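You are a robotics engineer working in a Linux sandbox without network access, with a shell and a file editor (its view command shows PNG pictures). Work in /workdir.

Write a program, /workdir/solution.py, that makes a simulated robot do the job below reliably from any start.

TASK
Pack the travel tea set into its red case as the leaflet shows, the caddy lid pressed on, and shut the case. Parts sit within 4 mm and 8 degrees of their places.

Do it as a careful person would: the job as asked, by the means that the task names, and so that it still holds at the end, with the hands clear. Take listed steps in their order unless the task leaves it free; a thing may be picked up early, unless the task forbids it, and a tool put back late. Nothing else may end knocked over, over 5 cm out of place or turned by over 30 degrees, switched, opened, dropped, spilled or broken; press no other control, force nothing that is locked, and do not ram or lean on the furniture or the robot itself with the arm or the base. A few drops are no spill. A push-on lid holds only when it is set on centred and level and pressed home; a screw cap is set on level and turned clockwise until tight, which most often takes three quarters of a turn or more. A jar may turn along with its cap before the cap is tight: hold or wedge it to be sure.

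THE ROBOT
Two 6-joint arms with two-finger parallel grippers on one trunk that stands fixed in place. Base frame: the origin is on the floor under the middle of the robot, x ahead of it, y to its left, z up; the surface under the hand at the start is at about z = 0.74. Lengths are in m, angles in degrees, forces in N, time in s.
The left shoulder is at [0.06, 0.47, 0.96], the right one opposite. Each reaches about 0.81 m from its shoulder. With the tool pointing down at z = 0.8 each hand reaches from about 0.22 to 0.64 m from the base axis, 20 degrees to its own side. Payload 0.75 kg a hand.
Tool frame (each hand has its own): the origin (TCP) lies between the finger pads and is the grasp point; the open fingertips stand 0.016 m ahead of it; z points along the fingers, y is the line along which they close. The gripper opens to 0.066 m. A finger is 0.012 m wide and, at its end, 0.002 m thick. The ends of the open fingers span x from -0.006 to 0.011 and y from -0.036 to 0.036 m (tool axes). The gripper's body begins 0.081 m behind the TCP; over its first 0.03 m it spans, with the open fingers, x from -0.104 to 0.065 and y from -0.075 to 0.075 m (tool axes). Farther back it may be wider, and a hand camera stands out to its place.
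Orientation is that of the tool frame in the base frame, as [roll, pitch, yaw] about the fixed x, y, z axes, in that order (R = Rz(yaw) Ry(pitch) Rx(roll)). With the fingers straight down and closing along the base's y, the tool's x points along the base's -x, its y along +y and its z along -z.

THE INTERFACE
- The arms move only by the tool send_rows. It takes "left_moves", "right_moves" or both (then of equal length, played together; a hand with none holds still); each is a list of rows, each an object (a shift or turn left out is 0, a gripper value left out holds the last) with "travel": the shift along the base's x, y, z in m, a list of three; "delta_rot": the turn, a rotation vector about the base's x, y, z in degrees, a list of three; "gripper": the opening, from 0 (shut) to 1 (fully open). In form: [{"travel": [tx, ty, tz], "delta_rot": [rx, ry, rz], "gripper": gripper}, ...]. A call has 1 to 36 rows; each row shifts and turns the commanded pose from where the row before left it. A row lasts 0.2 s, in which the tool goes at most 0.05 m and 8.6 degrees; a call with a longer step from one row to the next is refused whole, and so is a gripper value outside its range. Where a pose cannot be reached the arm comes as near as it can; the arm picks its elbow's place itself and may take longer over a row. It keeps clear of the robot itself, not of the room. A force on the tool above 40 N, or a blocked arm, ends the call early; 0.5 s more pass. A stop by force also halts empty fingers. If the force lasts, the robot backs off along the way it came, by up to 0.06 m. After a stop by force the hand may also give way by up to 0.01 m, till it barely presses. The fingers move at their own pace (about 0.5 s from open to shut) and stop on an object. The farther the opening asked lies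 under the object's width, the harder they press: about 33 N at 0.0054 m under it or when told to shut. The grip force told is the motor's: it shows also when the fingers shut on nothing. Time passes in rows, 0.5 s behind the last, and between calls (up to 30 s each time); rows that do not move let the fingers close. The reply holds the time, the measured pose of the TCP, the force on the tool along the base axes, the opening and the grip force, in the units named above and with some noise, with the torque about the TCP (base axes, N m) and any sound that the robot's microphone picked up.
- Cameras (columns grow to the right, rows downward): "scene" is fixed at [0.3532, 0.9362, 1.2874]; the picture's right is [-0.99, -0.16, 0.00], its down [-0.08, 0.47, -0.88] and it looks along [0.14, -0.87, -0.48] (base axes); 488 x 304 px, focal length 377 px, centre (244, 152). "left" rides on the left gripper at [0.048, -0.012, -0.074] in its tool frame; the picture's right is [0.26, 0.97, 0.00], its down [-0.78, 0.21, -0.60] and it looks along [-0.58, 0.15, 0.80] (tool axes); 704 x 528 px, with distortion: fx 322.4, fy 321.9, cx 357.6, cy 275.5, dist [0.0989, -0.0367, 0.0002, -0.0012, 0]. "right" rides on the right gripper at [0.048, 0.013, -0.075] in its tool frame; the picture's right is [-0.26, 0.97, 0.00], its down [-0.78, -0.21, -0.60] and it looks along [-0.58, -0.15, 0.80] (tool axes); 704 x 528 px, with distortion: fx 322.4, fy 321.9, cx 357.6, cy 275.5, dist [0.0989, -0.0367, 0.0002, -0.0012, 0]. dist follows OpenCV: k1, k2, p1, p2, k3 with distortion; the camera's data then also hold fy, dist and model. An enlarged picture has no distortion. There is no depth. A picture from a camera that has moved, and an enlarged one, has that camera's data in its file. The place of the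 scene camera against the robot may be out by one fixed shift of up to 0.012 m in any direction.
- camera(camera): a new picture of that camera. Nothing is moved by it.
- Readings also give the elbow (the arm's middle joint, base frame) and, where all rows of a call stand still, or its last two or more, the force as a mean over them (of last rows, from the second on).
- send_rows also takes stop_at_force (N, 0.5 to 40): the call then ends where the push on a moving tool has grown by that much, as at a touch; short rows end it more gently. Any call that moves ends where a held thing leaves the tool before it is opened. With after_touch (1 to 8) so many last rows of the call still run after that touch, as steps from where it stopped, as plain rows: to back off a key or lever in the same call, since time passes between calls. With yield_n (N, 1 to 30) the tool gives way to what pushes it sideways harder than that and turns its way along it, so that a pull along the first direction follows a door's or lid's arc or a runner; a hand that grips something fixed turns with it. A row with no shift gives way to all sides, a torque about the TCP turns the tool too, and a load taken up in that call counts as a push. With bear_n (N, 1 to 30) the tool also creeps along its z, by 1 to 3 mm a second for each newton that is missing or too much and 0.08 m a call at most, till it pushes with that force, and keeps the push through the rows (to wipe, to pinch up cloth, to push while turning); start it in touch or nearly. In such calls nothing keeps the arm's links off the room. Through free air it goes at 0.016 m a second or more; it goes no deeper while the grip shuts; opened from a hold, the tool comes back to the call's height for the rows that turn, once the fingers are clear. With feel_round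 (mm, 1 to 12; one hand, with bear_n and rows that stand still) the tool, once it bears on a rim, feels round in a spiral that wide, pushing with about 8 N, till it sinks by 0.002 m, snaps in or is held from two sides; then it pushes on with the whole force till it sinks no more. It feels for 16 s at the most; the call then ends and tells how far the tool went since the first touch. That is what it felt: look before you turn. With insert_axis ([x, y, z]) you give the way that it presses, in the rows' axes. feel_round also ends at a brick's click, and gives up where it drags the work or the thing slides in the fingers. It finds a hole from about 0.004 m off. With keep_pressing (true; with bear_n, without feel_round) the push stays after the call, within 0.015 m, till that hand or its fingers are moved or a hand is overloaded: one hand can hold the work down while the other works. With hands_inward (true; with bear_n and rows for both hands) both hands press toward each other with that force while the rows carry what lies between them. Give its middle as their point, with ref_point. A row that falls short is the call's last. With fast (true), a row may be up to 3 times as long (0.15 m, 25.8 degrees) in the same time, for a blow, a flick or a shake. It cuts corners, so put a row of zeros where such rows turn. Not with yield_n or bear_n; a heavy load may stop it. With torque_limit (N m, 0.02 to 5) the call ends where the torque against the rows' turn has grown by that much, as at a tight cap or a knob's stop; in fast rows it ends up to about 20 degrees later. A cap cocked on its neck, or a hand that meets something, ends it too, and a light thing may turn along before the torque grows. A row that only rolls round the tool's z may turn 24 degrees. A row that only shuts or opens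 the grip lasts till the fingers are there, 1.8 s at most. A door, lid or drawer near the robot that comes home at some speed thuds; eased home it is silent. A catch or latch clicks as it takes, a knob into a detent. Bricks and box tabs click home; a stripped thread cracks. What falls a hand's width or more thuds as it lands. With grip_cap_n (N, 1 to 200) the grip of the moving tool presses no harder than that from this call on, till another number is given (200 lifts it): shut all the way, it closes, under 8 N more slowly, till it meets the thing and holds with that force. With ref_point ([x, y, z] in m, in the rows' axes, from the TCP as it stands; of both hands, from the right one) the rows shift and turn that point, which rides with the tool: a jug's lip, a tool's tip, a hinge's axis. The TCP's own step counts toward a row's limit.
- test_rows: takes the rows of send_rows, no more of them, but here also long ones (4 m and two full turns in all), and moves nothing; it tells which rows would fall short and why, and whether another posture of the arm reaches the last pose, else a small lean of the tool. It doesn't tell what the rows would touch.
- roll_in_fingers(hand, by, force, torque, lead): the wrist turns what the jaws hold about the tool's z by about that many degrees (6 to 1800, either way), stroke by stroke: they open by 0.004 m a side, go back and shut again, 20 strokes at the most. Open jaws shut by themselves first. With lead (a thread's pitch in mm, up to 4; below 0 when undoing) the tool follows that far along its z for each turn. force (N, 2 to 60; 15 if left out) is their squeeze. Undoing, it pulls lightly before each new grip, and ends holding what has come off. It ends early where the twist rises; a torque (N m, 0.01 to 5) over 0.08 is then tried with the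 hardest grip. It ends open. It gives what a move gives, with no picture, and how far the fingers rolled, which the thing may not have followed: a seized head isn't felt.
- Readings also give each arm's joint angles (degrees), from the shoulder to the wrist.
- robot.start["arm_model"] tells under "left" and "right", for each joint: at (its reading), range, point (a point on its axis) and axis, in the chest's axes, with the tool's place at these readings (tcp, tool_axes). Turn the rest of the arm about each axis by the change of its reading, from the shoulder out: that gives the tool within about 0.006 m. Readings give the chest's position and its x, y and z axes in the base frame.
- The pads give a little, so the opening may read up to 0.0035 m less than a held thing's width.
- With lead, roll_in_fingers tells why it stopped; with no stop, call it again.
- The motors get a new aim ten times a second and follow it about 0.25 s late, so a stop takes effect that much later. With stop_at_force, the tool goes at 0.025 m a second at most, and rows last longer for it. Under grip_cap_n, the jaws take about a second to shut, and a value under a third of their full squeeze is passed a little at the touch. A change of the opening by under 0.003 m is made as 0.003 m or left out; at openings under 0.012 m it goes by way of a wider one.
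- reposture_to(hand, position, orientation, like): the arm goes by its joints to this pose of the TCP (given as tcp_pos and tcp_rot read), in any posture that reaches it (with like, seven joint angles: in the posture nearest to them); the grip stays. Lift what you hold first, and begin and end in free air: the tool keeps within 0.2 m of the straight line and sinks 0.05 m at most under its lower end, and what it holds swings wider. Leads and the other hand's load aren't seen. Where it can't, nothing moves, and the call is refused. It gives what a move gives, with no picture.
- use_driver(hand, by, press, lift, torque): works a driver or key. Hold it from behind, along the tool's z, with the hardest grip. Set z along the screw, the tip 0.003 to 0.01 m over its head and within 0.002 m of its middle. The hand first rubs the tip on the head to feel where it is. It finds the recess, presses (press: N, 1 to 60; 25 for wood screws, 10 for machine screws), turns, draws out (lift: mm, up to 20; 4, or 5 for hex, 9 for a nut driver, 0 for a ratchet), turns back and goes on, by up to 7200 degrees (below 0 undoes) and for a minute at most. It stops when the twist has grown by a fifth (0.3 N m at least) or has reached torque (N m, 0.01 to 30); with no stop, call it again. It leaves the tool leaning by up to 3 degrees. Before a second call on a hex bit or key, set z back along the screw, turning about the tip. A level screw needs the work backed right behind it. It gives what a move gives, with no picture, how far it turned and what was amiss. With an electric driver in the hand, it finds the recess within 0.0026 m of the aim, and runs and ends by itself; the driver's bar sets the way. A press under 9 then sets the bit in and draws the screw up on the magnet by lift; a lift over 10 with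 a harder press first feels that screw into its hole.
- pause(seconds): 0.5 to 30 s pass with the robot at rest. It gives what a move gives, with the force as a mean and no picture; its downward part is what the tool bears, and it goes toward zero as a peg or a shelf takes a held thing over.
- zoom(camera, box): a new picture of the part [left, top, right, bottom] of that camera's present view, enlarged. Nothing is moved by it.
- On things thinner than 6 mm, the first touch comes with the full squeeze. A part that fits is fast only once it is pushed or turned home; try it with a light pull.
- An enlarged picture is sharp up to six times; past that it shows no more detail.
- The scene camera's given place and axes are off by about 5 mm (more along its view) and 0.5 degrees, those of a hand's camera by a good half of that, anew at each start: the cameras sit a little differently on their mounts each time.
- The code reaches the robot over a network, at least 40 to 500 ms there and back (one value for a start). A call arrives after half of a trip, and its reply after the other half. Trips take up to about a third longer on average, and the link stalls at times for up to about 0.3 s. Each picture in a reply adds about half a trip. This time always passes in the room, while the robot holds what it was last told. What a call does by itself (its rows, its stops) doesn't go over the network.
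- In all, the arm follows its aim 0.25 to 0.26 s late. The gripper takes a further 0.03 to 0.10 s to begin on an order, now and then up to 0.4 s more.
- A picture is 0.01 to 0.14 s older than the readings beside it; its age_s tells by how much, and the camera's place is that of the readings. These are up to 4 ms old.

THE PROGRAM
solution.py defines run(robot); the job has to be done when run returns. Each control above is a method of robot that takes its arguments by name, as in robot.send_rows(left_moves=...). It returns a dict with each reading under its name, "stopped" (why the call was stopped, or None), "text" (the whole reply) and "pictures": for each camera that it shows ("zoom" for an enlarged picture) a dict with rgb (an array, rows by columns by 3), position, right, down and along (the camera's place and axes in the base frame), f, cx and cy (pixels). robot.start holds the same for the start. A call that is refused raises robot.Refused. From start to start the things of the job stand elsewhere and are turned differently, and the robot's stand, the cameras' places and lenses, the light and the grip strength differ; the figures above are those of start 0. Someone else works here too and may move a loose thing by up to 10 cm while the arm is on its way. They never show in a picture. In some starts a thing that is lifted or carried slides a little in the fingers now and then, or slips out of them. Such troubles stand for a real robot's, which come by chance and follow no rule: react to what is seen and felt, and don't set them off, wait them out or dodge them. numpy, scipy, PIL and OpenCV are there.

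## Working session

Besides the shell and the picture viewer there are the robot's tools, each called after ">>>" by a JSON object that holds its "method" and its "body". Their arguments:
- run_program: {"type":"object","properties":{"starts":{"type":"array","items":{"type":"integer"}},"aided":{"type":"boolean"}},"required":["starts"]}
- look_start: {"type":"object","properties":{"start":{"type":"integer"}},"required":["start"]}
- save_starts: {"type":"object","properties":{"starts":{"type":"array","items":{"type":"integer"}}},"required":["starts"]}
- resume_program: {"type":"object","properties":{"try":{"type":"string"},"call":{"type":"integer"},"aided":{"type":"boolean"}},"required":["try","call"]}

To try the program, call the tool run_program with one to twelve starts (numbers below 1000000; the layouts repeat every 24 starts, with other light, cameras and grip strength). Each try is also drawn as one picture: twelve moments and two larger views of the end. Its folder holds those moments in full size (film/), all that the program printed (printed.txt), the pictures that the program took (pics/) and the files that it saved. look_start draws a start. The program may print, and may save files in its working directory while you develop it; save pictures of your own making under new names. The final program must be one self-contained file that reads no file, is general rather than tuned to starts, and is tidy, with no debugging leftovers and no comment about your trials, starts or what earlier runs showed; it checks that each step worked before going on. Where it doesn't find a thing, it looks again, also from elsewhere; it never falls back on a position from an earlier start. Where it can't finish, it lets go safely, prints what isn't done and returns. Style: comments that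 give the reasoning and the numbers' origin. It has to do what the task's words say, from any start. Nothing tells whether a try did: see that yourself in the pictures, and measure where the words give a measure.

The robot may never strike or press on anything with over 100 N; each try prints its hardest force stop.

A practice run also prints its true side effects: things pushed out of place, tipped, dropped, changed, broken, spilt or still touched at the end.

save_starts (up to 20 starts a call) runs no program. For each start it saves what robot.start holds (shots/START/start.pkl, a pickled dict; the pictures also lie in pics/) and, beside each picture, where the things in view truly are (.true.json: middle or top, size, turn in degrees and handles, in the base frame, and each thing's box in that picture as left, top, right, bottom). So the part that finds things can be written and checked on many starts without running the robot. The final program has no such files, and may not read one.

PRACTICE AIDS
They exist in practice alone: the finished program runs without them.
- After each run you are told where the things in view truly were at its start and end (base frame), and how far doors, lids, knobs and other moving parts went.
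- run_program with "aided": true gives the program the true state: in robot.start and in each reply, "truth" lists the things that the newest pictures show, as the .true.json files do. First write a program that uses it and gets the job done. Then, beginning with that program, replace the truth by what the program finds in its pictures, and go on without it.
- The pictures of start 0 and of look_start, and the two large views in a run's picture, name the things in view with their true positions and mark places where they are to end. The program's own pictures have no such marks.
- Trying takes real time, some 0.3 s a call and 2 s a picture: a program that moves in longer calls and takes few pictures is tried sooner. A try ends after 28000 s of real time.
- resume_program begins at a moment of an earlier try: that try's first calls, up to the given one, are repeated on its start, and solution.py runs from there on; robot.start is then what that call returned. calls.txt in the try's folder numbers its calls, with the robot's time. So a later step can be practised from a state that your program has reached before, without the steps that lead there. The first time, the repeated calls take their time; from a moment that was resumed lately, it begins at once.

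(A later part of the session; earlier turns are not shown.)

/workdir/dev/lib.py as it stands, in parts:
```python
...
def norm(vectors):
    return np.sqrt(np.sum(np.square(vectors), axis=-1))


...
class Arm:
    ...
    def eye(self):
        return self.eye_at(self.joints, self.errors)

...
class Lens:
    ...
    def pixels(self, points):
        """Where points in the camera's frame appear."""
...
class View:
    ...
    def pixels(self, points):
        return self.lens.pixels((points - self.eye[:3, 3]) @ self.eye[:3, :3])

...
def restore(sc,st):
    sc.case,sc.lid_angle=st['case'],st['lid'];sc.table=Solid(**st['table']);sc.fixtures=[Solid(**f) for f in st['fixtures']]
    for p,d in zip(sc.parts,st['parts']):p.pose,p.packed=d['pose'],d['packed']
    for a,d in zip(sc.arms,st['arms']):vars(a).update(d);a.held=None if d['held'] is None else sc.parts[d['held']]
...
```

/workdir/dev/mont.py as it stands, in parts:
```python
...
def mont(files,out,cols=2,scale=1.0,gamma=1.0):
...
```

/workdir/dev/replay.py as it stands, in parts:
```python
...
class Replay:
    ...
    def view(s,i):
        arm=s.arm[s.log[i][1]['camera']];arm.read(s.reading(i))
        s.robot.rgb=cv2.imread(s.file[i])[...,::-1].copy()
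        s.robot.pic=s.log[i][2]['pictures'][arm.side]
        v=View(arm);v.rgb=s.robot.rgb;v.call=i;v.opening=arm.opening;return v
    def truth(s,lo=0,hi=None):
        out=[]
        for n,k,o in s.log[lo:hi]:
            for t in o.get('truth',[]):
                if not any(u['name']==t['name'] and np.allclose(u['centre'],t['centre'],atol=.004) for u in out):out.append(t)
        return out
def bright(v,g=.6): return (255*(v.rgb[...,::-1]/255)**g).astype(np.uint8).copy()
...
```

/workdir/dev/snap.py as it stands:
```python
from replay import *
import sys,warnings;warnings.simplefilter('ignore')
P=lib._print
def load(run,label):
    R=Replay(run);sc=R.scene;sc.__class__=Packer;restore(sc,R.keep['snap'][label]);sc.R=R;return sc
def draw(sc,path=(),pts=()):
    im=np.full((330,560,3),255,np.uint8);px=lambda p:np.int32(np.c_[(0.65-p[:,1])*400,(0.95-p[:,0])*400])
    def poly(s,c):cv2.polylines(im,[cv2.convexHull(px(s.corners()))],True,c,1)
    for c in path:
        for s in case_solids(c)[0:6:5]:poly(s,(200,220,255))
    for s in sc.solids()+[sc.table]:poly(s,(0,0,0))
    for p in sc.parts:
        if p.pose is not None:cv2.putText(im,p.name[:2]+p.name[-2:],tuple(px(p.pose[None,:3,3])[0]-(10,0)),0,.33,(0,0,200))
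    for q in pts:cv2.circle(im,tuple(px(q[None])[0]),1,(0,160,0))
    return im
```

```bash
cd /workdir && cat src/50_finding.py; sed -n 200,382p src/60_scene.py
```

```text
def foam_colour(view, case):
    """The logarithms of the foam's colour in a view that shows it."""
    places = grid(span(FOAM_HALF[0], 0.01), span(FOAM_HALF[1], 0.01), (0,))
    return np.median(view.colours(carry(case, places[foam_pattern(places[:, :2]) > 0])), 0)


# ---------------------------------------------------------------- finding the other things

STANDING = [0.01, 0.01, 1 * MM, 0.1 * DEG, 0.1 * DEG, 5 * DEG]     # the spread of a thing on a known level


def search_leaflet(views):
    """The pose in which the leaflet covers the most paper in all views, or None."""
    chart = Chart((0.4, -1.0), (1.25, 1.0), 6 * MM)
    rows = []
    for share in np.linspace(0.02, 0.98, 5):
        row = line(LEAFLET * (-1, share, share), LEAFLET * (1, share, share), chart.cell)
        paper = 0
        for view in views:
            colours, seen = chart.draw(view, TABLE + row[0, 0, 2])
            colours -= view.arm.white
            # Paper is bluer than foam and wood by 0.15 or more, and twice as bright as the walls.
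            white = np.minimum((colours[..., 2] - colours[..., 0] - 0.06) / 0.04, (colours[..., 2] + 0.35) / 0.1)
            paper += seen * np.tanh(cv2.morphologyEx(white, cv2.MORPH_CLOSE, np.ones((9, 9))))     # over the print
        rows.append((row, paper))
    yaws = np.arange(-180, 0, 2) * DEG
    scores = np.array([sum(correlate(paper, chart.kernel(moved(row, upright((0, 0, 0), yaw)))) for row, paper in rows)
                       for yaw in yaws])
    corners = LEAFLET * [(-1, 0, 0), (1, 0, 0), (1, 1, 1), (-1, 1, 1)]
    outline = np.concatenate([line(corners[k], corners[k - 1], 0.01) for k in range(4)])
    fit = max((Fit(views, outline, upright((*chart.places[i, j], TABLE), yaws[scores[:, i, j].argmax()]),
                   STANDING, (20, 20, 14, 8, 5), signed=True) for i, j in chart.peaks(scores.max(0), 4)),
              key=lambda fit: fit.hits)
    note('leaflet', scores.max() / 5, fit.hits, fit.share, fit.pose[:3, 3] / MM, yaw_of(fit.pose) / DEG)  #DEV
    return fit.pose if fit.hits > 60 and fit.share > 0.35 else None


def search_table(views):
    """The table's top as a solid: the rectangle that takes in the most wood and the least else."""
    chart = Chart((0.05, -0.9), (1.2, 0.72), 4 * MM)
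    wood = np.zeros(chart.places.shape[:2], np.float32)
    for view in views:
        colours, seen = chart.draw(view, TABLE)
        warmth = colours[..., 0] - colours[..., 2]
        central = (seen > 0) & np.all(np.abs(chart.places - (0.55, 0)) < (0.2, 0.55), -1)
        if central.sum() > 1000:            # red over blue is 0.25 lower on walls and floor
            wood += seen * np.tanh((warmth - np.median(warmth[central]) + 0.125) / 0.04)

    def best_run(values):
        sums = np.r_[0, np.cumsum(values - 1e-3)]
        end = np.argmax(sums - np.minimum.accumulate(sums))
        return slice(np.argmin(sums[:end + 1]), end)

    tops = []
    for yaw in span(10, 0.5) * DEG:
        turned = sample(wood, ((chart.places @ turn('z', -yaw)[:2, :2] - chart.places[0, 0]) / chart.cell)[..., ::-1])
        xs = slice(len(wood) // 3, len(wood) * 2 // 3)
        for _ in range(2):
            ys = best_run(turned[xs].sum(0))
            xs = best_run(turned[:, ys].sum(1))
        low, high = chart.places[xs.start, ys.start], chart.places[xs.stop - 1, ys.stop - 1]
        tops.append((turned[xs, ys].sum(), Solid.between(upright((0, 0, TABLE), yaw), (*low, -1), (*high, 1))))
    return max(tops, key=lambda top: top[0])[1]


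def walls_round(table):
    """Walls stand 2 cm off the table's edges; all but the robot's side are taken to have one."""
    x, y = table.half[:2] + 15 * MM
    return [Solid.between(table.pose, (*low, -1), (*high, 1))
            for low, high in (((x, -2), (2, 2)), ((-2, y), (2, 2)), ((-2, -2), (2, -y)))]


def off_colour(views, part, pose, points=None):
    """How far the hue seen at that pose is from the part's: all over it, or at some of its points."""
    if points is None:
        widest = part.shape[part.shape[:, 0].argmax()]
        points = grid(span(0.7, 0.14), span(0.7, 0.14), (0.5, 0.7, 0.9)) * widest[[0, -2, -1]]
    colours = np.concatenate([view.colours(carry(pose, points)) - view.arm.white for view in views])
    if len(colours) == 0:
        return 1.0
    return norm(np.median(colours[:, ::2] - colours[:, 1:2], 0) - HUES[part.kind])


def search_parts(views, parts, chart, floor):
    """Poses in which such parts may stand on that floor, as (score, part, pose)."""
    edges_at = functools.cache(lambda z: chart.edges(views, floor + z))
    finds = []
    for part in parts:
        if part.is_bar:
            top, yaws = part.outline[part.outline[:, 0, 2] > part.height - MM], np.arange(0, 180, 3) * DEG
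            scores = np.array([chart.match(edges_at(part.height), moved(top, upright((0, 0, 0), yaw))) for yaw in yaws])
        else:
            yaws = [0.0]
            scores = np.average([[chart.match(edges_at(z), circle(radius, 0, count=128))] for radius, z in part.rims],
                                0, [radius for radius, _ in part.rims])
        for i, j in chart.peaks(scores.max(0), 14):
            pose = upright((*chart.places[i, j], floor), yaws[scores[:, i, j].argmax()])
            # Gloss shifts a hue by up to 0.1; those of different stuffs lie 0.2 or more apart.
            finds.append((scores[:, i, j].max() - 2 * max(off_colour(views, part, pose) - 0.08, 0), part, pose))
    return [find for find in finds if find[0] > 0.2]


def turned_to_spout(views, part, pose):
    """The pose, turned so that the spout's outline lies on edges and has the part's own colour within it."""
    poses = pose @ upright((0, 0, 0), np.arange(360) * DEG)
    within = (part.spout[:, 0] + part.spout[:, 0].mean(0)) / 2
    off = np.array([off_colour(views, part, pose, within) for pose in poses])
    return ranked(views, part.spout, poses[off < off.min() + 0.2], 1.5)[0]


def fit_standing(views, part, guess, afresh=True):
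    """Fits a part that stands upright near the guess; afresh, it may be any way round."""
    outline = part.outline
    nearest = min(norm(view.eye[:3, 3] - guess[:3, 3]) for view in views)
    width = np.clip(1.5 * MM * views[0].lens.focal[0] / nearest, 1, 4)
    shifts = span(6 * MM, 1.5 * MM)
    if part.is_bar:
        across = small_move(grid((0,), shifts, (0,), (0,), (0,), span(6, 1.5) * DEG))
        guess = locate(views, outline, guess @ across, width, STANDING).pose
        # Only the ends tell how far along the bar lies, and which way round.
        along = small_move(grid(span(28 if afresh else 8, 1) * MM, (0,), (0,), (0,), (0,), (0, afresh * np.pi)))
        guess = ranked(views, outline[np.abs(outline[:, 1, 0]) < 0.5], guess @ along, 1.5)[0]
    else:
        guess = locate(views, outline, guess @ frame(grid(shifts, shifts, (0,))), width, STANDING).pose
    if afresh and part.spout is not None:
        guess = turned_to_spout(views, part, guess)
    return Fit(views, part.edges(), guess, STANDING, (3, 2))


def fit_askew(views, part, outline, guess):
    """Fits a part near the guess that may stand proud, slant or, if it is a bar, have rolled."""
    if part.is_bar:
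        pivot, slants = frame(part.height / 2 * UP), (span(40, 10), span(4, 2), span(5, 2.5))
    else:
        pivot, slants = frame(part.rims[0][1] * UP), (span(30, 5), span(30, 5), np.zeros(1))
    moves = small_move(grid(*[span(4, 2) * MM] * 3, *[slant * DEG for slant in slants]))
    return locate(views, outline, guess @ pivot @ moves @ inverse(pivot), 2, [2 * MM] * 3 + [3 * DEG] * 3)
        free = cv2.erode(free, np.ones((25, 25), np.uint8), borderValue=0)
        seen = sample(free, arm.lens.pixels(carry(inverse(eyes), points))) > 0
        if self.case is not None:
            lid = Solid.between(lid_pose(self.case, self.lid_angle), (-CASE_HALF[0], -2 * CASE_HALF[1], 0),
                                (CASE_HALF[0], 0, LID_DEPTH))
            seen &= ~lid.hides(eyes[:, None, :3, 3], points)
        rays = eyes[:, None, :3, 3] - points
        return seen * rays[..., 2] / norm(rays)

    def tour(self, arm, tools):
        """Visits the tool poses, always the nearest next, and yields a view from each."""
        tools = list(tools)
        while tools:
            ways = [np.abs(arm.joints_for(tool) - arm.joints).max() for tool in tools]
            try:
                self.travel(arm, tools.pop(int(np.argmin(ways))), None if arm.held else FULL_OPEN)
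            except Trouble as trouble:
                print('A view is left out:', trouble)
                continue
            view = View(arm)
            yield view.mask(case_solids(self.case, self.lid_angle)[1:] + (arm.held.solids() if arm.held else []))

    def scan(self, arm, points, count, distances, earlier=()):
        """Up to count views that, with the earlier ones, show each point twice or more, steeply."""
        def worth_of(who, poses):
            ranges = norm((poses @ inverse(who.tool) @ who.eye)[:, None, :3, 3] - points)
            return self.sight_of(who, poses, points) ** 2 * np.minimum(1, 0.35 / ranges)

        tools = self.viewpoints(arm, points, distances, 2500) if len(points) else []
        if len(tools) == 0:
            return []
        eyes, worth = (tools @ inverse(arm.tool) @ arm.eye)[:, :3, 3], worth_of(arm, tools)
        # Views that need little twist of the wrist are quicker to reach.
        ease = 1 - 0.12 * np.abs(arm.joints_for(tools)[:, 5] - arm.joints[5])
        covered, chosen = sum((worth_of(view.arm, view.tool[None])[0] for view in earlier), np.zeros(len(points))), []
        for _ in range(count):
            chosen.append(int(np.argmax(ease * (worth @ np.exp(-2 * covered)))))
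            covered += worth[chosen[-1]]
            ease = ease * np.minimum(1, norm(eyes - eyes[chosen[-1]]) / 0.07)   # apart, they give depth
        return list(self.tour(arm, tools[sorted(set(chosen))]))

    # -- finding things

    def look_round(self, earlier):
        """Views of the whole table from both hands, most of all of what the earlier ones missed."""
        points = grid(np.arange(0.22, 0.82, 0.035), span(0.65, 0.035), (TABLE + 0.02,))
        points = points[case_solids(self.case)[0].distance(points) > 0.01]
        return [view for arm in self.arms[::-1]
                for view in self.scan(arm, points[arm.outward * (points[:, 1] - self.case[1, 3]) > -0.03],
                                      7, (0.25, 0.5), earlier)]

    def survey(self):
        """Finds the table's edges, the leaflet and all parts."""
        views = []
        for _ in range(4):
            views += self.look_round(views)
            self.table, leaflet = search_table(views), search_leaflet(views)
            self.identify(views, Chart((0.18, -0.75), (0.9, 0.7), 1.5 * MM))
            missing = [part.name for part in self.parts if part.pose is None]
            if leaflet is not None:
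                self.fixtures = [leaflet_solid(leaflet)] + [LOW_THINGS] * bool(missing)
                if not missing:
                    return
        raise Trouble('not found: ' + ', '.join(missing or ['leaflet']))

    def identify(self, views, chart, floors=(TABLE,)):
        """Gives each part whose place isn't known the likeliest find that nothing else takes up."""
        def is_free(pose):
            taken = case_solids(self.case)[:int(pose[2, 3] < TABLE + 9 * MM)] + [
                solid for part in self.parts if part.pose is not None for solid in part.solids()]
            return all(solid.distance(pose[:3, 3] + 0.01 * UP) > 7 * MM for solid in taken)

        kinds = {part.kind: part for part in self.parts if part.pose is None}
        guesses = [guess for floor in floors for guess in search_parts(views, kinds.values(), chart, floor)
                   if is_free(guess[2])]
        finds = []
        for score, part, pose in sorted(guesses, key=lambda guess: -guess[0]):
            fit = fit_standing(views, part, pose)
            if len(floors) > 1 and len(finds) < 5 and fit.share < 0.6:
                askew = fit_askew(views[:3], part, part.edges(), fit.pose)
                fit = askew if askew.share > max(1.3 * fit.share, 0.5) else fit
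            finds.append((score * fit.share, part.kind, fit.pose))
            note('find', part.kind, score, fit.share, fit.pose[:3, 3] / MM, tilt_of(fit.pose) / DEG)  #DEV
        for score, kind, pose in sorted(finds, key=lambda find: -find[0]):
            wanted = [part for part in self.parts if part.kind == kind and part.pose is None]
            if wanted and score > 0.1 and is_free(pose):
                wanted[0].seen_at(pose)
                note('taken', kind, score)  #DEV

    # -- calibration

    def calibrate(self):
        """Finds the case, and from views of it each arm's errors."""
        sightings = []
        for arm in self.arms:
            if arm.tool[2, 3] < SKY + 0.04:
                arm.follow(frame((*arm.tool[:2, 3], SKY + 0.05), DOWN))
        for arm in self.arms:
            view, fit = self.find_case(arm)
            self.case = upright((*fit.pose[:2, 3], FOAM_TOP), yaw_of(fit.pose))
            sightings.append((arm, view.joints, inverse(view.eye) @ fit.pose))
            self.adjust(sightings)
            whites = [foam_colour(view, fit.pose)]
            # Of tall things only the leaflet is left, which stands behind the parts.
            self.fixtures = [LOW_THINGS, Solid.between(np.eye(4), (0.62, -0.9, TABLE), (1.1, 0.9, SKY - 0.03))]
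            for _ in range(4):
                missing = 11 - sum(sighting[0] is arm for sighting in sightings)
                for view in self.tour(arm, self.telling_views(arm, sightings, min(missing, 7))):
                    fit = Fit([view], FOAM_OUTLINE, self.case, ANY_POSE, (10, 8, 5, 3, 3), signed=True)
                    if fit.share < 0.8:
                        fit = search_case(view)[0]
                    if fit.hits > 150 and fit.share > 0.7:
                        sightings.append((arm, view.joints, inverse(view.eye) @ fit.pose))
                        self.adjust(sightings)
                        whites.append(foam_colour(view, fit.pose))
            arm.white = np.median(whites, 0)
            if len(whites) < 6:
                raise Trouble(f'the {arm.side} hand cannot see the case well enough')

    def find_case(self, arm):
        """Looks from one place after another until the foam shows. Returns the view and the fit."""
        targets = grid(np.arange(0.35, 0.7, 0.05), span(0.25, 0.05), (FOAM_TOP,))
        for attempt in range(12):
            view = View(arm)
            fit = search_case(view)[0]
            # Turned end for end, the outline still finds the border, but no more than a third of its edges.
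            if fit.hits > 170 and fit.share > 0.5:
                return view, fit
            if self.case is not None and attempt < 4:
                wanted = carry(self.case, FOAM_OUTLINE[::4, 0])
            else:
                wanted = targets[norm(targets - targets[self.random.integers(len(targets))]) < 0.25]
            tools = self.viewpoints(arm, wanted, (0.3, 0.55), 1500)
            if len(tools):
                self.travel(arm, tools[np.argmax(self.sight_of(arm, tools, wanted).sum(1))])
        raise Trouble('the case is nowhere to be seen')

    def telling_views(self, arm, sightings, count):
        """Tool poses with a good view of the foam, picked to tell the most about the arm's errors."""
        if count <= 0:
            return []
        edges = carry(self.case, FOAM_OUTLINE[::4, 0])
        tools = self.viewpoints(arm, (edges + 2 * self.case[:3, 3]) / 3, (0.17, 0.48), 4000)
        sight = self.sight_of(arm, tools, edges)
        tools = tools[np.argsort(-np.minimum(sight, 0.7).mean(1))[:max(len(tools) // 3, 20)]]
        known = [joints for who, joints, _ in sightings if who is arm]
        joints = np.r_[known, arm.joints_for(tools)]
        seen_as = inverse(arm.eye_at(joints, arm.errors)) @ self.case
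        slopes = np.stack([as_six(inverse(self.case) @ arm.eye_at(joints, arm.errors + 0.01 * change) @ seen_as)
                           for change in np.diag(ERROR_SPREAD)], 1) / (0.01 * SIGHTING_NOISE)
        gains = slopes @ np.swapaxes(slopes, 1, 2)
        information = np.eye(len(ERROR_SPREAD)) + gains[:len(known)].sum(0)
        chosen = []
        for _ in range(min(count, len(tools))):
            chosen.append(int(np.argmax(np.linalg.slogdet(information + gains[len(known):])[1])))
            information = information + gains[len(known) + chosen[-1]]
        return tools[sorted(set(chosen))]

    def adjust(self, sightings):
        """Finds the arms' errors and the case's pose that best explain all sightings of the foam."""
        size = len(ERROR_SPREAD)

        def misfit(values):
            case = upright((*values[-3:-1], FOAM_TOP), values[-1])
            gaps = []
            for arm, errors in zip(self.arms, values[:-3].reshape(2, size)):
                gaps.append(errors / ERROR_SPREAD)
                own = [sighting[1:] for sighting in sightings if sighting[0] is arm]
                if own:
                    joints, seen_as = map(np.array, zip(*own))
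                    gaps.append(np.ravel(as_six(inverse(case) @ arm.eye_at(joints, errors) @ seen_as)
                                         / SIGHTING_NOISE))
                    # The fingertips are known to lie within some millimetres of their reading.
                    true, read = (arm.links(joints[0], share * errors)[1][:3, 3] for share in (1, 0))
                    gaps.append((true - read) / (7 * MM))
            return np.concatenate(gaps)

        start = np.r_[self.arms[0].errors, self.arms[1].errors, self.case[:2, 3], yaw_of(self.case)]
        result = least_squares(misfit, start, x_scale=np.r_[ERROR_SPREAD, ERROR_SPREAD, 0.01, 0.01, 0.05],
                               loss='soft_l1', f_scale=3, max_nfev=25)
        self.arms[0].errors, self.arms[1].errors = result.x[:-3].reshape(2, size)
        self.case = upright((*result.x[-3:-1], FOAM_TOP), result.x[-1])
        if len(sightings) % 11 == 0: note('adjust', len(sightings), rms=np.sqrt(np.mean(result.fun ** 2)), case=result.x[-3:] / [MM, MM, DEG])  #DEV
```

```bash
cd /workdir && sed -n 1,215p src/40_vision.py; grep -n "^def \|^class \|    def " src/10_geometry.py; sed -n '/^def circle/,/^def rectangle/p' src/10_geometry.py; cat dev/show.py dev/replay.py dev/x12.py
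```

```text
# ---------------------------------------------------------------- pictures

class Lens:
    def __init__(self, picture):
        self.focal = np.array([picture['f'], picture.get('fy', picture['f'])])
        self.centre = np.array([picture['cx'], picture['cy']]) - 0.5     # from pixel edges to indices
        self.distortion = np.array(picture.get('dist', np.zeros(5)), float)
        self.shape = picture['rgb'].shape[:2]

    def pixels(self, points):
        """Where points in the camera's frame appear."""
        depth = np.maximum(points[..., 2], 2 * MM)
        x, y = points[..., 0] / depth, points[..., 1] / depth
        k1, k2, p1, p2, k3 = self.distortion
        r2 = np.minimum(x * x + y * y, 2.2)     # the formula only holds up to the picture's corners
        gain = 1 + r2 * (k1 + r2 * (k2 + r2 * k3))
        near_x, near_y = np.clip(x, -1.5, 1.5), np.clip(y, -1.5, 1.5)
        return np.stack([x * gain + 2 * p1 * near_x * near_y + p2 * (r2 + 2 * near_x ** 2),
                         y * gain + 2 * p2 * near_x * near_y + p1 * (r2 + 2 * near_y ** 2)],
                        -1) * self.focal + self.centre

    def free_of(self, bodies):
        """A mask of the pixels that none of these convex bodies (their corners) covers."""
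        mask = np.ones(self.shape, np.uint8)
        for corners in bodies:
            ahead, behind = corners[corners[:, 2] >= 5 * MM], corners[corners[:, 2] < 5 * MM]
            if len(ahead) == 0:
                continue
            # What lies behind the camera is cut off.
            share = (ahead[:, None, 2:] - 5 * MM) / (ahead[:, None, 2:] - behind[:, 2:])
            cuts = (ahead[:, None] + share * (behind - ahead[:, None])).reshape(-1, 3)
            hull = cv2.convexHull(np.round(self.pixels(np.r_[ahead, cuts])).astype(np.int32))
            cv2.fillConvexPoly(mask, hull, 0)
        return cv2.erode(mask, np.ones((7, 7), np.uint8), borderValue=0)


def camera_pose(picture):
    axes = np.c_[picture['right'], picture['down'], picture['along']]
    return frame(picture['position'], Rotation.from_matrix(axes).as_matrix())


def sample(image, pixels):
    """The image's values at the pixels; zero outside it."""
    flat = pixels.reshape(-1, 2).astype(np.float32)
    padded = np.resize(flat, (-(-len(flat) // 1000), 1000, 2))      # remap takes a map of limited sides
    values = cv2.remap(image, padded, None, cv2.INTER_LINEAR)
    return values.reshape(-1, *image.shape[2:])[:len(flat)].reshape(pixels.shape[:-1] + image.shape[2:])


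def strength(change, signed):
    """How strong an edge is; signed, only one that gets brighter counts."""
    return change[..., 1] if signed else norm(change) / np.sqrt(3)


def finger_bodies(arm):
    """The two fingers' corners in the frame of the hand's camera."""
    to_eye = inverse(arm.eye) @ arm.tool
    return [carry(to_eye, finger_corners(arm.opening, side, levels))
            for side in (-1, 1) for levels in ((-0.5, 56), (56, 66, 74))]


class View:
    """A new picture from a hand's camera, with the calibrated pose that it was taken from."""

    def __init__(self, arm):
        picture = arm.robot.camera(camera=arm.side)['pictures'][arm.side]
        # The arm creeps on after a move, so its pose is taken from the picture's own data.
        arm.joints = arm.joints_for(camera_pose(picture) @ inverse(arm.mount), 0 * arm.errors)
        self.arm, self.lens, self.joints = arm, arm.lens, arm.joints
        self.eye, self.tool = arm.eye, arm.tool
        self.fingers = finger_bodies(arm)
        self.free = self.lens.free_of(self.fingers)
        if arm.held:
            arm.held.pose = self.tool @ arm.hold
        # Edges are judged by ratios, which are the same in light and in shade. The 12 grey
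        # levels keep the grain of dark places down.
        self.image = cv2.GaussianBlur(np.asarray(picture['rgb'], np.float32), (0, 0), 0.9) + 12

    def pixels(self, points):
        return self.lens.pixels((points - self.eye[:3, 3]) @ self.eye[:3, :3])

    def mask(self, solids):
        """From now on, leaves out what these solids and the fingers cover."""
        to_eye = inverse(self.eye)
        self.free = self.lens.free_of(self.fingers + [carry(to_eye, solid.corners()) for solid in solids])
        return self

    def colours(self, points):
        """The logarithms of the colours at those of the points that can be seen."""
        pixels = self.pixels(points)
        return np.log(sample(self.image, pixels)[sample(self.free, pixels) > 0])

    def trace(self, outline, pose):
        """An outline's pixels, the unit normals there, and which of its samples can be seen."""
        back = np.swapaxes(pose[..., :3, :3], -1, -2)
        points = carry(pose, outline[:, 0])
        pixels = self.pixels(points)
        along = self.pixels(points + 1e-4 * outline[:, 1] @ back) - pixels
        normals = along[..., ::-1] * [-1, 1] / (norm(along)[..., None] + 1e-12)
        faces = np.sum((self.eye[:3, 3] - points) * (outline[:, 2] @ back), -1) > 0
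        return pixels, normals, faces & (sample(self.free, pixels) > 0)

    def change(self, pixels, normals, width):
        """By what share each colour changes across each pixel.

        The pixels come in rows, each of which is held against its mean brightness.
        """
        after, before = (sample(self.image, pixels + side * width * normals) for side in (1, -1))
        return 2 * (after - before) / (np.mean(after + before, -2, keepdims=True) + 1)

    def edges_near(self, outline, pose, reach, signed):
        """Looks across the outline, up to reach pixels, for the strongest edge at each sample."""
        pixels, normals, seen = self.trace(outline, pose)
        offsets = span(reach + 0.5, 0.5)
        # Five probes side by side, over 3 mm of the edge, even out the grain.
        abreast = self.pixels(carry(pose, outline[:, 0] + span(1.4, 0.7)[:, None, None] * MM * outline[:, 1]))
        probes = abreast[:, :, None] + offsets[:, None] * normals[:, None]
        steps = strength(self.change(probes, normals[:, None], 1.0).mean(0), signed) * sample(self.free, probes[2])
        best = np.argmax(steps * (1 - 0.4 * (offsets / offsets[-1]) ** 2), 1)
        inner = np.clip(best, 1, len(offsets) - 2)
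        before, peak, after = (steps[np.arange(len(best)), inner + k] for k in (-1, 0, 1))
        offset = offsets[inner] + 0.25 * np.clip((before - after) / (before - 2 * peak + after - 1e-9), -2, 2)
        found = seen & (best == inner) & (peak > 0.035)     # above the grain
        return pixels + offset[:, None] * normals, normals, found, seen


class Fit:
    """An outline laid on the edges in some views: its pose, and how many samples bear it out.

    spread tells how far the pose may be from the guess, along and about the guess's own axes.
    """

    def __init__(self, views, outline, guess, spread, reaches=(4, 3, 2), signed=False):
        six, spread = np.zeros(6), np.array(spread, float)
        for reach in reaches:
            edges = [view.edges_near(outline, guess @ small_move(six), reach, signed) for view in views]
            for _ in range(3):              # Gauss-Newton steps in which stray edges count for little
                poses = guess @ small_move(six + np.r_[np.zeros((1, 6)), 1e-5 * np.eye(6)])
                gaps = np.concatenate([
                    np.sum((view.pixels(carry(poses, outline[found, 0])) - at[found]) * normals[found], -1)
                    for view, (at, normals, found, _) in zip(views, edges)], 1)
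                slopes = (gaps[1:] - gaps[0]) / 1e-5
                weighted = slopes / (1 + (gaps[0] / (0.25 * reach)) ** 2)
                # Doubt is the pose's covariance if each sample were a pixel off.
                self.doubt = np.linalg.inv(weighted @ slopes.T + np.diag(spread ** -2))
                six -= self.doubt @ (weighted @ gaps[0] + six / spread ** 2)
        self.pose = guess @ small_move(six)
        self.seen = sum(int(edge[3].sum()) for edge in edges)
        # An edge bears the outline out if it lies within a pixel of it, or 0.4 mm from close by.
        nearest = min(norm(view.eye[:3, 3] - self.pose[:3, 3]) for view in views)
        self.hits = int(np.sum(np.abs(gaps[0]) < max(0.9, 0.4 * MM * views[0].lens.focal[0] / nearest)))
        self.share = self.hits / max(self.seen, 1)


def ranked(views, outline, poses, width):
    """Many poses, first those in which the outline lies on the most edges, give or take width pixels."""
    total, count = np.zeros(len(poses)), np.zeros(len(poses))
    for view in views:
        for first in range(0, len(poses), 1500):
            some = slice(first, first + 1500)
            pixels, normals, seen = view.trace(outline, poses[some])
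            steps = strength(view.change(pixels[..., None, :], normals[..., None, :], width), False)[..., 0]
            total[some] += np.sum(seen * steps / (steps + 0.15), 1)
            count[some] += seen.sum(1)
    return poses[np.argsort(-total / (count + 0.3 * len(outline)))]


def locate(views, outline, poses, width, spread):
    """The best fit from any of the likeliest poses; a single start may take a rim's one side for the other."""
    fits, guesses = [], ranked(views, outline[::2], poses, width)[:200]
    while len(guesses) and len(fits) < 3 + 9 // len(views) and not (fits and fits[-1].share > 0.8):
        fits.append(Fit(views, outline, guesses[0], spread, (width + 1.5, 2.5, 2)))
        points = carry(guesses, outline[::8, 0])
        guesses = guesses[norm(points - points[0]).max(1) > 1.6 * MM]       # closer ones would end the same
    return max(fits, key=lambda fit: fit.hits)


class Chart:
    """A level patch of the room, onto which pictures are drawn as seen from straight above."""

    def __init__(self, low, high, cell):
        self.cell = cell
        xs, ys = (np.arange(low[k], high[k], cell) for k in (0, 1))
        self.places = grid(xs, ys).reshape(len(xs), len(ys), 2)

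    def draw(self, view, z):
        """The logarithms of the view's colours at height z, and where they could be seen."""
        pixels = view.pixels(np.dstack([self.places, np.full(self.places.shape[:2], z)])).astype(np.float32)
        return (np.log(cv2.remap(view.image, pixels, None, cv2.INTER_LINEAR, borderMode=cv2.BORDER_REPLICATE)),
                cv2.remap(view.free, pixels, None, cv2.INTER_NEAREST).astype(np.float32))

    def edges(self, views, z):
        """The views' edges at height z, added up: cosine and sine of twice their bearing, and the weight.

        Only edges that truly lie at that height fall on the same cells in all views.
        """
        total = np.zeros((3, *self.places.shape[:2]), np.float32)
        for view in views:
            colours, seen = self.draw(view, z)
            dy, dx = (cv2.Sobel(colours, -1, *order, scale=1 / 8) for order in ((1, 0), (0, 1)))
            xx, yy, xy = (cv2.transform(product, np.ones((1, 3)) / 3) for product in (dx * dx, dy * dy, dx * dy))
            height = view.eye[2, 3] - z
            far = np.hypot(norm(self.places - view.eye[:2, 3]), height)
            weight = seen * np.minimum(1, 0.25 * height / far ** 2) ** 2    # less where pixels are coarse
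            total += weight * np.array([xx - yy, 2 * xy, xx + yy + 0.002]) / (xx + yy + 0.002)
        return total

    def kernel(self, outline, values=1):
        """A level outline as a kernel for correlate, which then gives a mean over its samples."""
        half = int(np.abs(outline[:, 0, :2]).max() / self.cell) + 2
        kernel = np.zeros((2 * half + 1, 2 * half + 1))
        np.add.at(kernel, tuple((np.round(outline[:, 0, :2] / self.cell).astype(int) + half).T), values)
        return kernel / len(outline)

25:class Trouble(Exception):
31:def turn(axis, angle):
44:def frame(place=(0, 0, 0), rotation=np.eye(3)):
52:def upright(place, yaw=0.0):
56:def yaw_of(pose):
60:def tilt_of(pose):
64:def wrap(angle, period=2 * np.pi):
68:def norm(vectors):
72:def inverse(pose):
77:def carry(pose, points):
82:def shifted(pose, by):
86:def small_move(six):
92:def as_six(pose):
96:def straight(start, end, step):
103:def grid(*axes):
108:def span(half, step):
116:class Solid:
119:    def __init__(self, pose, half, is_round=False):
123:    def between(cls, pose, low, high, is_round=False):
127:    def local(self, points):
130:    def distance(self, points):
139:    def corners(self):
145:    def hides(self, eye, points):
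157:def circle(radius, z, at=(0, 0), overhang=None, count=48):
168:def moved(outline, pose):
172:def line(start, end, step=4 * MM, facing=UP):
180:def rectangle(at, half, z, step, trim):
def circle(radius, z, at=(0, 0), overhang=None, count=48):
    """A level circle: a rim seen from above, or a line round a wall that overhangs it by that slope.

    Seen edge on, a rim's far half would fall on its near half, so it only counts from 8 degrees up.
    """
    angle = np.arange(count) * 2 * np.pi / count
    out = np.c_[np.cos(angle), np.sin(angle), 0 * angle]
    facing = UP + 0.14 * out if overhang is None else out - (overhang + 0.05) * UP
    return np.stack([radius * out + [*at, z], np.cross(UP, out), facing], 1)


def moved(outline, pose):
    return outline @ pose[:3, :3].T + np.outer((1, 0, 0), pose[:3, 3])


def line(start, end, step=4 * MM, facing=UP):
    start, end = np.array(start, float), np.array(end, float)
    count = max(int(norm(end - start) / step), 3)
    points = start + (np.arange(count)[:, None] + 0.5) / count * (end - start)
    along = (end - start) / norm(end - start)
    return np.stack([points, np.tile(along, (count, 1)), np.tile(facing, (count, 1))], 1)


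def rectangle(at, half, z, step, trim):
# show.py RUN cols scale call[:x0,y0,x1,y1] ...   overlays of the fits made in those pictures
from replay import *
from mont import mont
import sys
R=Replay(sys.argv[1]);ims=[];sc=float(sys.argv[3])
for a in sys.argv[4:]:
    a,*box=a.split(':');i=max(c for c in R.calls if c<int(a));im=cv2.imread(R.file[i]);im=(255*(im/255)**.6).astype(np.uint8)
    x0,y0,x1,y1=map(int,box[0].split(',')) if box else (0,0,704,528)
    im=cv2.resize(im[y0:y1,x0:x1],None,fx=sc,fy=sc,interpolation=cv2.INTER_CUBIC if sc>1 else cv2.INTER_AREA)
    restore(R.scene,R.keep['snap'][i]);v=R.view(i)
    for c,label,pts,pose,hits,share in R.keep['fits']:
        if c==i:
            for q in (v.pixels(carry(pose,pts))+.5-(x0,y0))*sc-.5:cv2.circle(im,tuple(np.int32(np.round(q))),1,(0,255,0) if label in('held','case') else (0,0,255),-1)
    cv2.putText(im,a,(3,14),0,.5,(0,255,255));ims.append(im)
mont(ims,'/workdir/dev/m.png',int(sys.argv[2]))
# offline replay of a run's pictures as View objects
import glob,pickle,cv2,numpy as np,re
import lib
from lib import *
class Fake:
    Refused=Exception
    def __init__(s,start): s.start=start;s.rgb=None
    def camera(s,camera): return {'pictures':{camera:dict(s.pic,rgb=s.rgb)}}
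class Replay:
    def __init__(s,folder):
        s.folder=folder=folder if '/' in folder else '/workdir/runs/'+folder
        s.start,s.log,s.keep=pickle.load(open(folder+'/log.pkl','rb'))
        for c,p in s.start['pictures'].items(): p['rgb']=cv2.imread(f'{folder}/pics/000_{c}.png')[...,::-1].copy()
        s.robot=Fake(s.start);s.scene=Scene(s.robot)
        s.arm={a.side:a for a in s.scene.arms}
        files=sorted((f for f in glob.glob(folder+'/pics/*.png') if '/000_' not in f),key=lambda f:int(re.findall(r'/(\d+)_\w+\.png',f)[0]))
        calls=[i for i,(n,k,o) in enumerate(s.log) if n in('camera','zoom')]
        s.file=dict(zip(calls,files));s.calls=calls
        if s.keep and 'errors' in s.keep:
            for a,e in zip(s.scene.arms,s.keep['errors']):a.errors=np.r_[e,np.zeros(len(a.errors)-len(e))]
            s.scene.case=s.keep['case']
    def reading(s,i):
        for j in range(i,-1,-1):
            if 'left_tcp_pos' in s.log[j][2]:return s.log[j][2]
        return s.start
    def view(s,i):
        arm=s.arm[s.log[i][1]['camera']];arm.read(s.reading(i))
        s.robot.rgb=cv2.imread(s.file[i])[...,::-1].copy()
        s.robot.pic=s.log[i][2]['pictures'][arm.side]
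        v=View(arm);v.rgb=s.robot.rgb;v.call=i;v.opening=arm.opening;return v
    def truth(s,lo=0,hi=None):
        out=[]
        for n,k,o in s.log[lo:hi]:
            for t in o.get('truth',[]):
                if not any(u['name']==t['name'] and np.allclose(u['centre'],t['centre'],atol=.004) for u in out):out.append(t)
        return out
def bright(v,g=.6): return (255*(v.rgb[...,::-1]/255)**g).astype(np.uint8).copy()
NAMES={'tongs':'bamboo tongs','scoop':'bamboo scoop','teapot':'clay teapot','basket':'infuser basket','teapot lid':'teapot lid','jug':'porcelain jug','strainer':'brass strainer','caddy':'small tea caddy','stopper':'caddy stopper','caddy lid':'caddy lid','cup':'small tea cup'}
KIND={v:k for k,v in NAMES.items()}
def true_poses(T):
    return [(KIND[t['name']],upright((*t['centre'][:2],t['foot_top_z'][0]),t['yaw']*DEG)@frame((0,{'clay teapot':.007,'porcelain jug':.005}.get(t['name'],0),0))) for t in T if t['name'] in KIND]
def find_resume(robot):
    import glob
    now=robot.start
    for f in sorted(glob.glob('/workdir/runs/%s_start*'%FROM)):
        for l in open(f+'/notes.txt'):
            if '=====' in l and abs(float(l.split()[-1])-now['clock'])<0.35:
                label=l.split('===== ')[1].rsplit(' t ',1)[0]
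                sc=resumed(Packer,robot,f.split('/')[-1],label)
                for a in sc.arms:a.read(now)
                for p in sc.parts:p.snapped=p.packed and p.snaps
                note('resumed',f,label);return sc,label
FROM='023'
def run(robot):
    sc,label=find_resume(robot)
    try:
        sc.insist(sc.inspect)
    except Trouble as t: print('Not',t)
    try:
        sc.insist(sc.shut)
    except Trouble as t: print('Not',t)
    sc.clear_hands()
```

```bash
cd /workdir/dev && ls ../runs/030_start36/pics | awk -F_ '$1>222 && $1<250' | tr '\n' ' '; ls ../runs/030_start35/pics | awk -F_ '$1>414 && $1<445' | tr '\n' ' '; sed -n 221,225p ../runs/030_start36/calls.txt | cut -c1-100
```

```text
234_right.json 234_right.png 236_right.json 236_right.png 238_right.json 238_right.png 241_right.json 241_right.png 418_right.json 418_right.png 441_right.json 441_right.png 444_left.json 444_left.png 221 375.1 s camera
222 377.4 s send_rows
223 378.3 s send_rows
224 380.7 s send_rows
225 384.6 s send_rows
```

```bash
cd /workdir/dev && ls ../runs/030_start36/pics/*.png | wc -l; ls ../runs/030_start36/pics/*.png | sed 's#.*/##' | sort -n | awk -F_ '$1>200 && $1<330' | tr '\n' ' '; cat mont.py; cat > t87.py <<'E'
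# t87.py RUN a b name : crops round a thing in the pictures between two calls
from snap import *
from mont import mont
ims=[]
for run,a,b,name in zip(*[iter(sys.argv[1:])]*4):
    R=Replay(run);t=[t for t in R.truth(int(a),int(b)) if t['name'].endswith(name)][-1];P(t)
    for i in R.calls:
        if int(a)<=i<int(b):
            restore(R.scene,R.keep['snap'][i]);v=R.view(i);q=v.pixels(np.array(t['centre']));h=int(.06*322/norm(v.eye[:3,3]-t['centre']))
            if 0<q[0]<704 and 0<q[1]<528:
                im=cv2.resize(cv2.getRectSubPix(bright(v),(2*h,2*h),tuple(q)),(240,240),interpolation=cv2.INTER_CUBIC);cv2.putText(im,str(i),(3,14),0,.5,(0,255,255));ims.append(im)
mont(ims,'/workdir/dev/m.png',6)
E
python3 t87.py 030_start36 223 240 teapot 030_start35 415 440 jug
```

```text
219
203_right.png 206_right.png 234_right.png 236_right.png 238_right.png 241_right.png 250_right.png 253_right.png 259_right.png 261_right.png 263_right.png 265_right.png 267_right.png 270_right.png 272_right.png 274_right.png 276_right.png 278_right.png 280_left.png 282_left.png 285_left.png 287_right.png 290_right.png 292_right.png 296_left.png 298_left.png 300_left.png 303_right.png 305_right.png 308_right.png 310_right.png 312_right.png 314_right.png 316_right.png 318_left.png 320_left.png 323_left.png 325_left.png 327_left.png 329_left.png import cv2,numpy as np,sys
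def mont(files,out,cols=2,scale=1.0,gamma=1.0):
    ims=[cv2.imread(f) if isinstance(f,str) else f for f in files]
    h=max(i.shape[0] for i in ims);w=max(i.shape[1] for i in ims)
    T=[]
    for f,i in zip(files,ims):
        t=np.zeros((h,w,3),np.uint8);t[:i.shape[0],:i.shape[1]]=i
        if gamma!=1:t=(255*(t/255.)**gamma).astype(np.uint8)
        t=cv2.resize(t,None,fx=scale,fy=scale,interpolation=cv2.INTER_AREA if scale<1 else cv2.INTER_CUBIC)
        if isinstance(f,str):cv2.putText(t,f.split('/')[-1],(3,12),0,.45,(0,255,255))
        T.append(t)
    while len(T)%cols:T.append(np.zeros_like(T[0]))
    cv2.imwrite(out,np.vstack([np.hstack(T[i:i+cols]) for i in range(0,len(T),cols)]))
if __name__=='__main__':
    mont(sys.argv[4:],'/workdir/dev/m.png',int(sys.argv[1]),float(sys.argv[2]),float(sys.argv[3]))
{'name': 'clay teapot', 'centre': [0.386, -0.358, 0.765], 'size': [0.06, 0.074, 0.059], 'yaw': 73.0, 'tilt': 80, 'foot_top_z': [0.713, 0.816]}
{'name': 'porcelain jug', 'centre': [0.382, 0.191, 0.765], 'size': [0.056, 0.066, 0.067], 'yaw': 55.0, 'tilt': 85, 'foot_top_z': [0.72, 0.809]}
```

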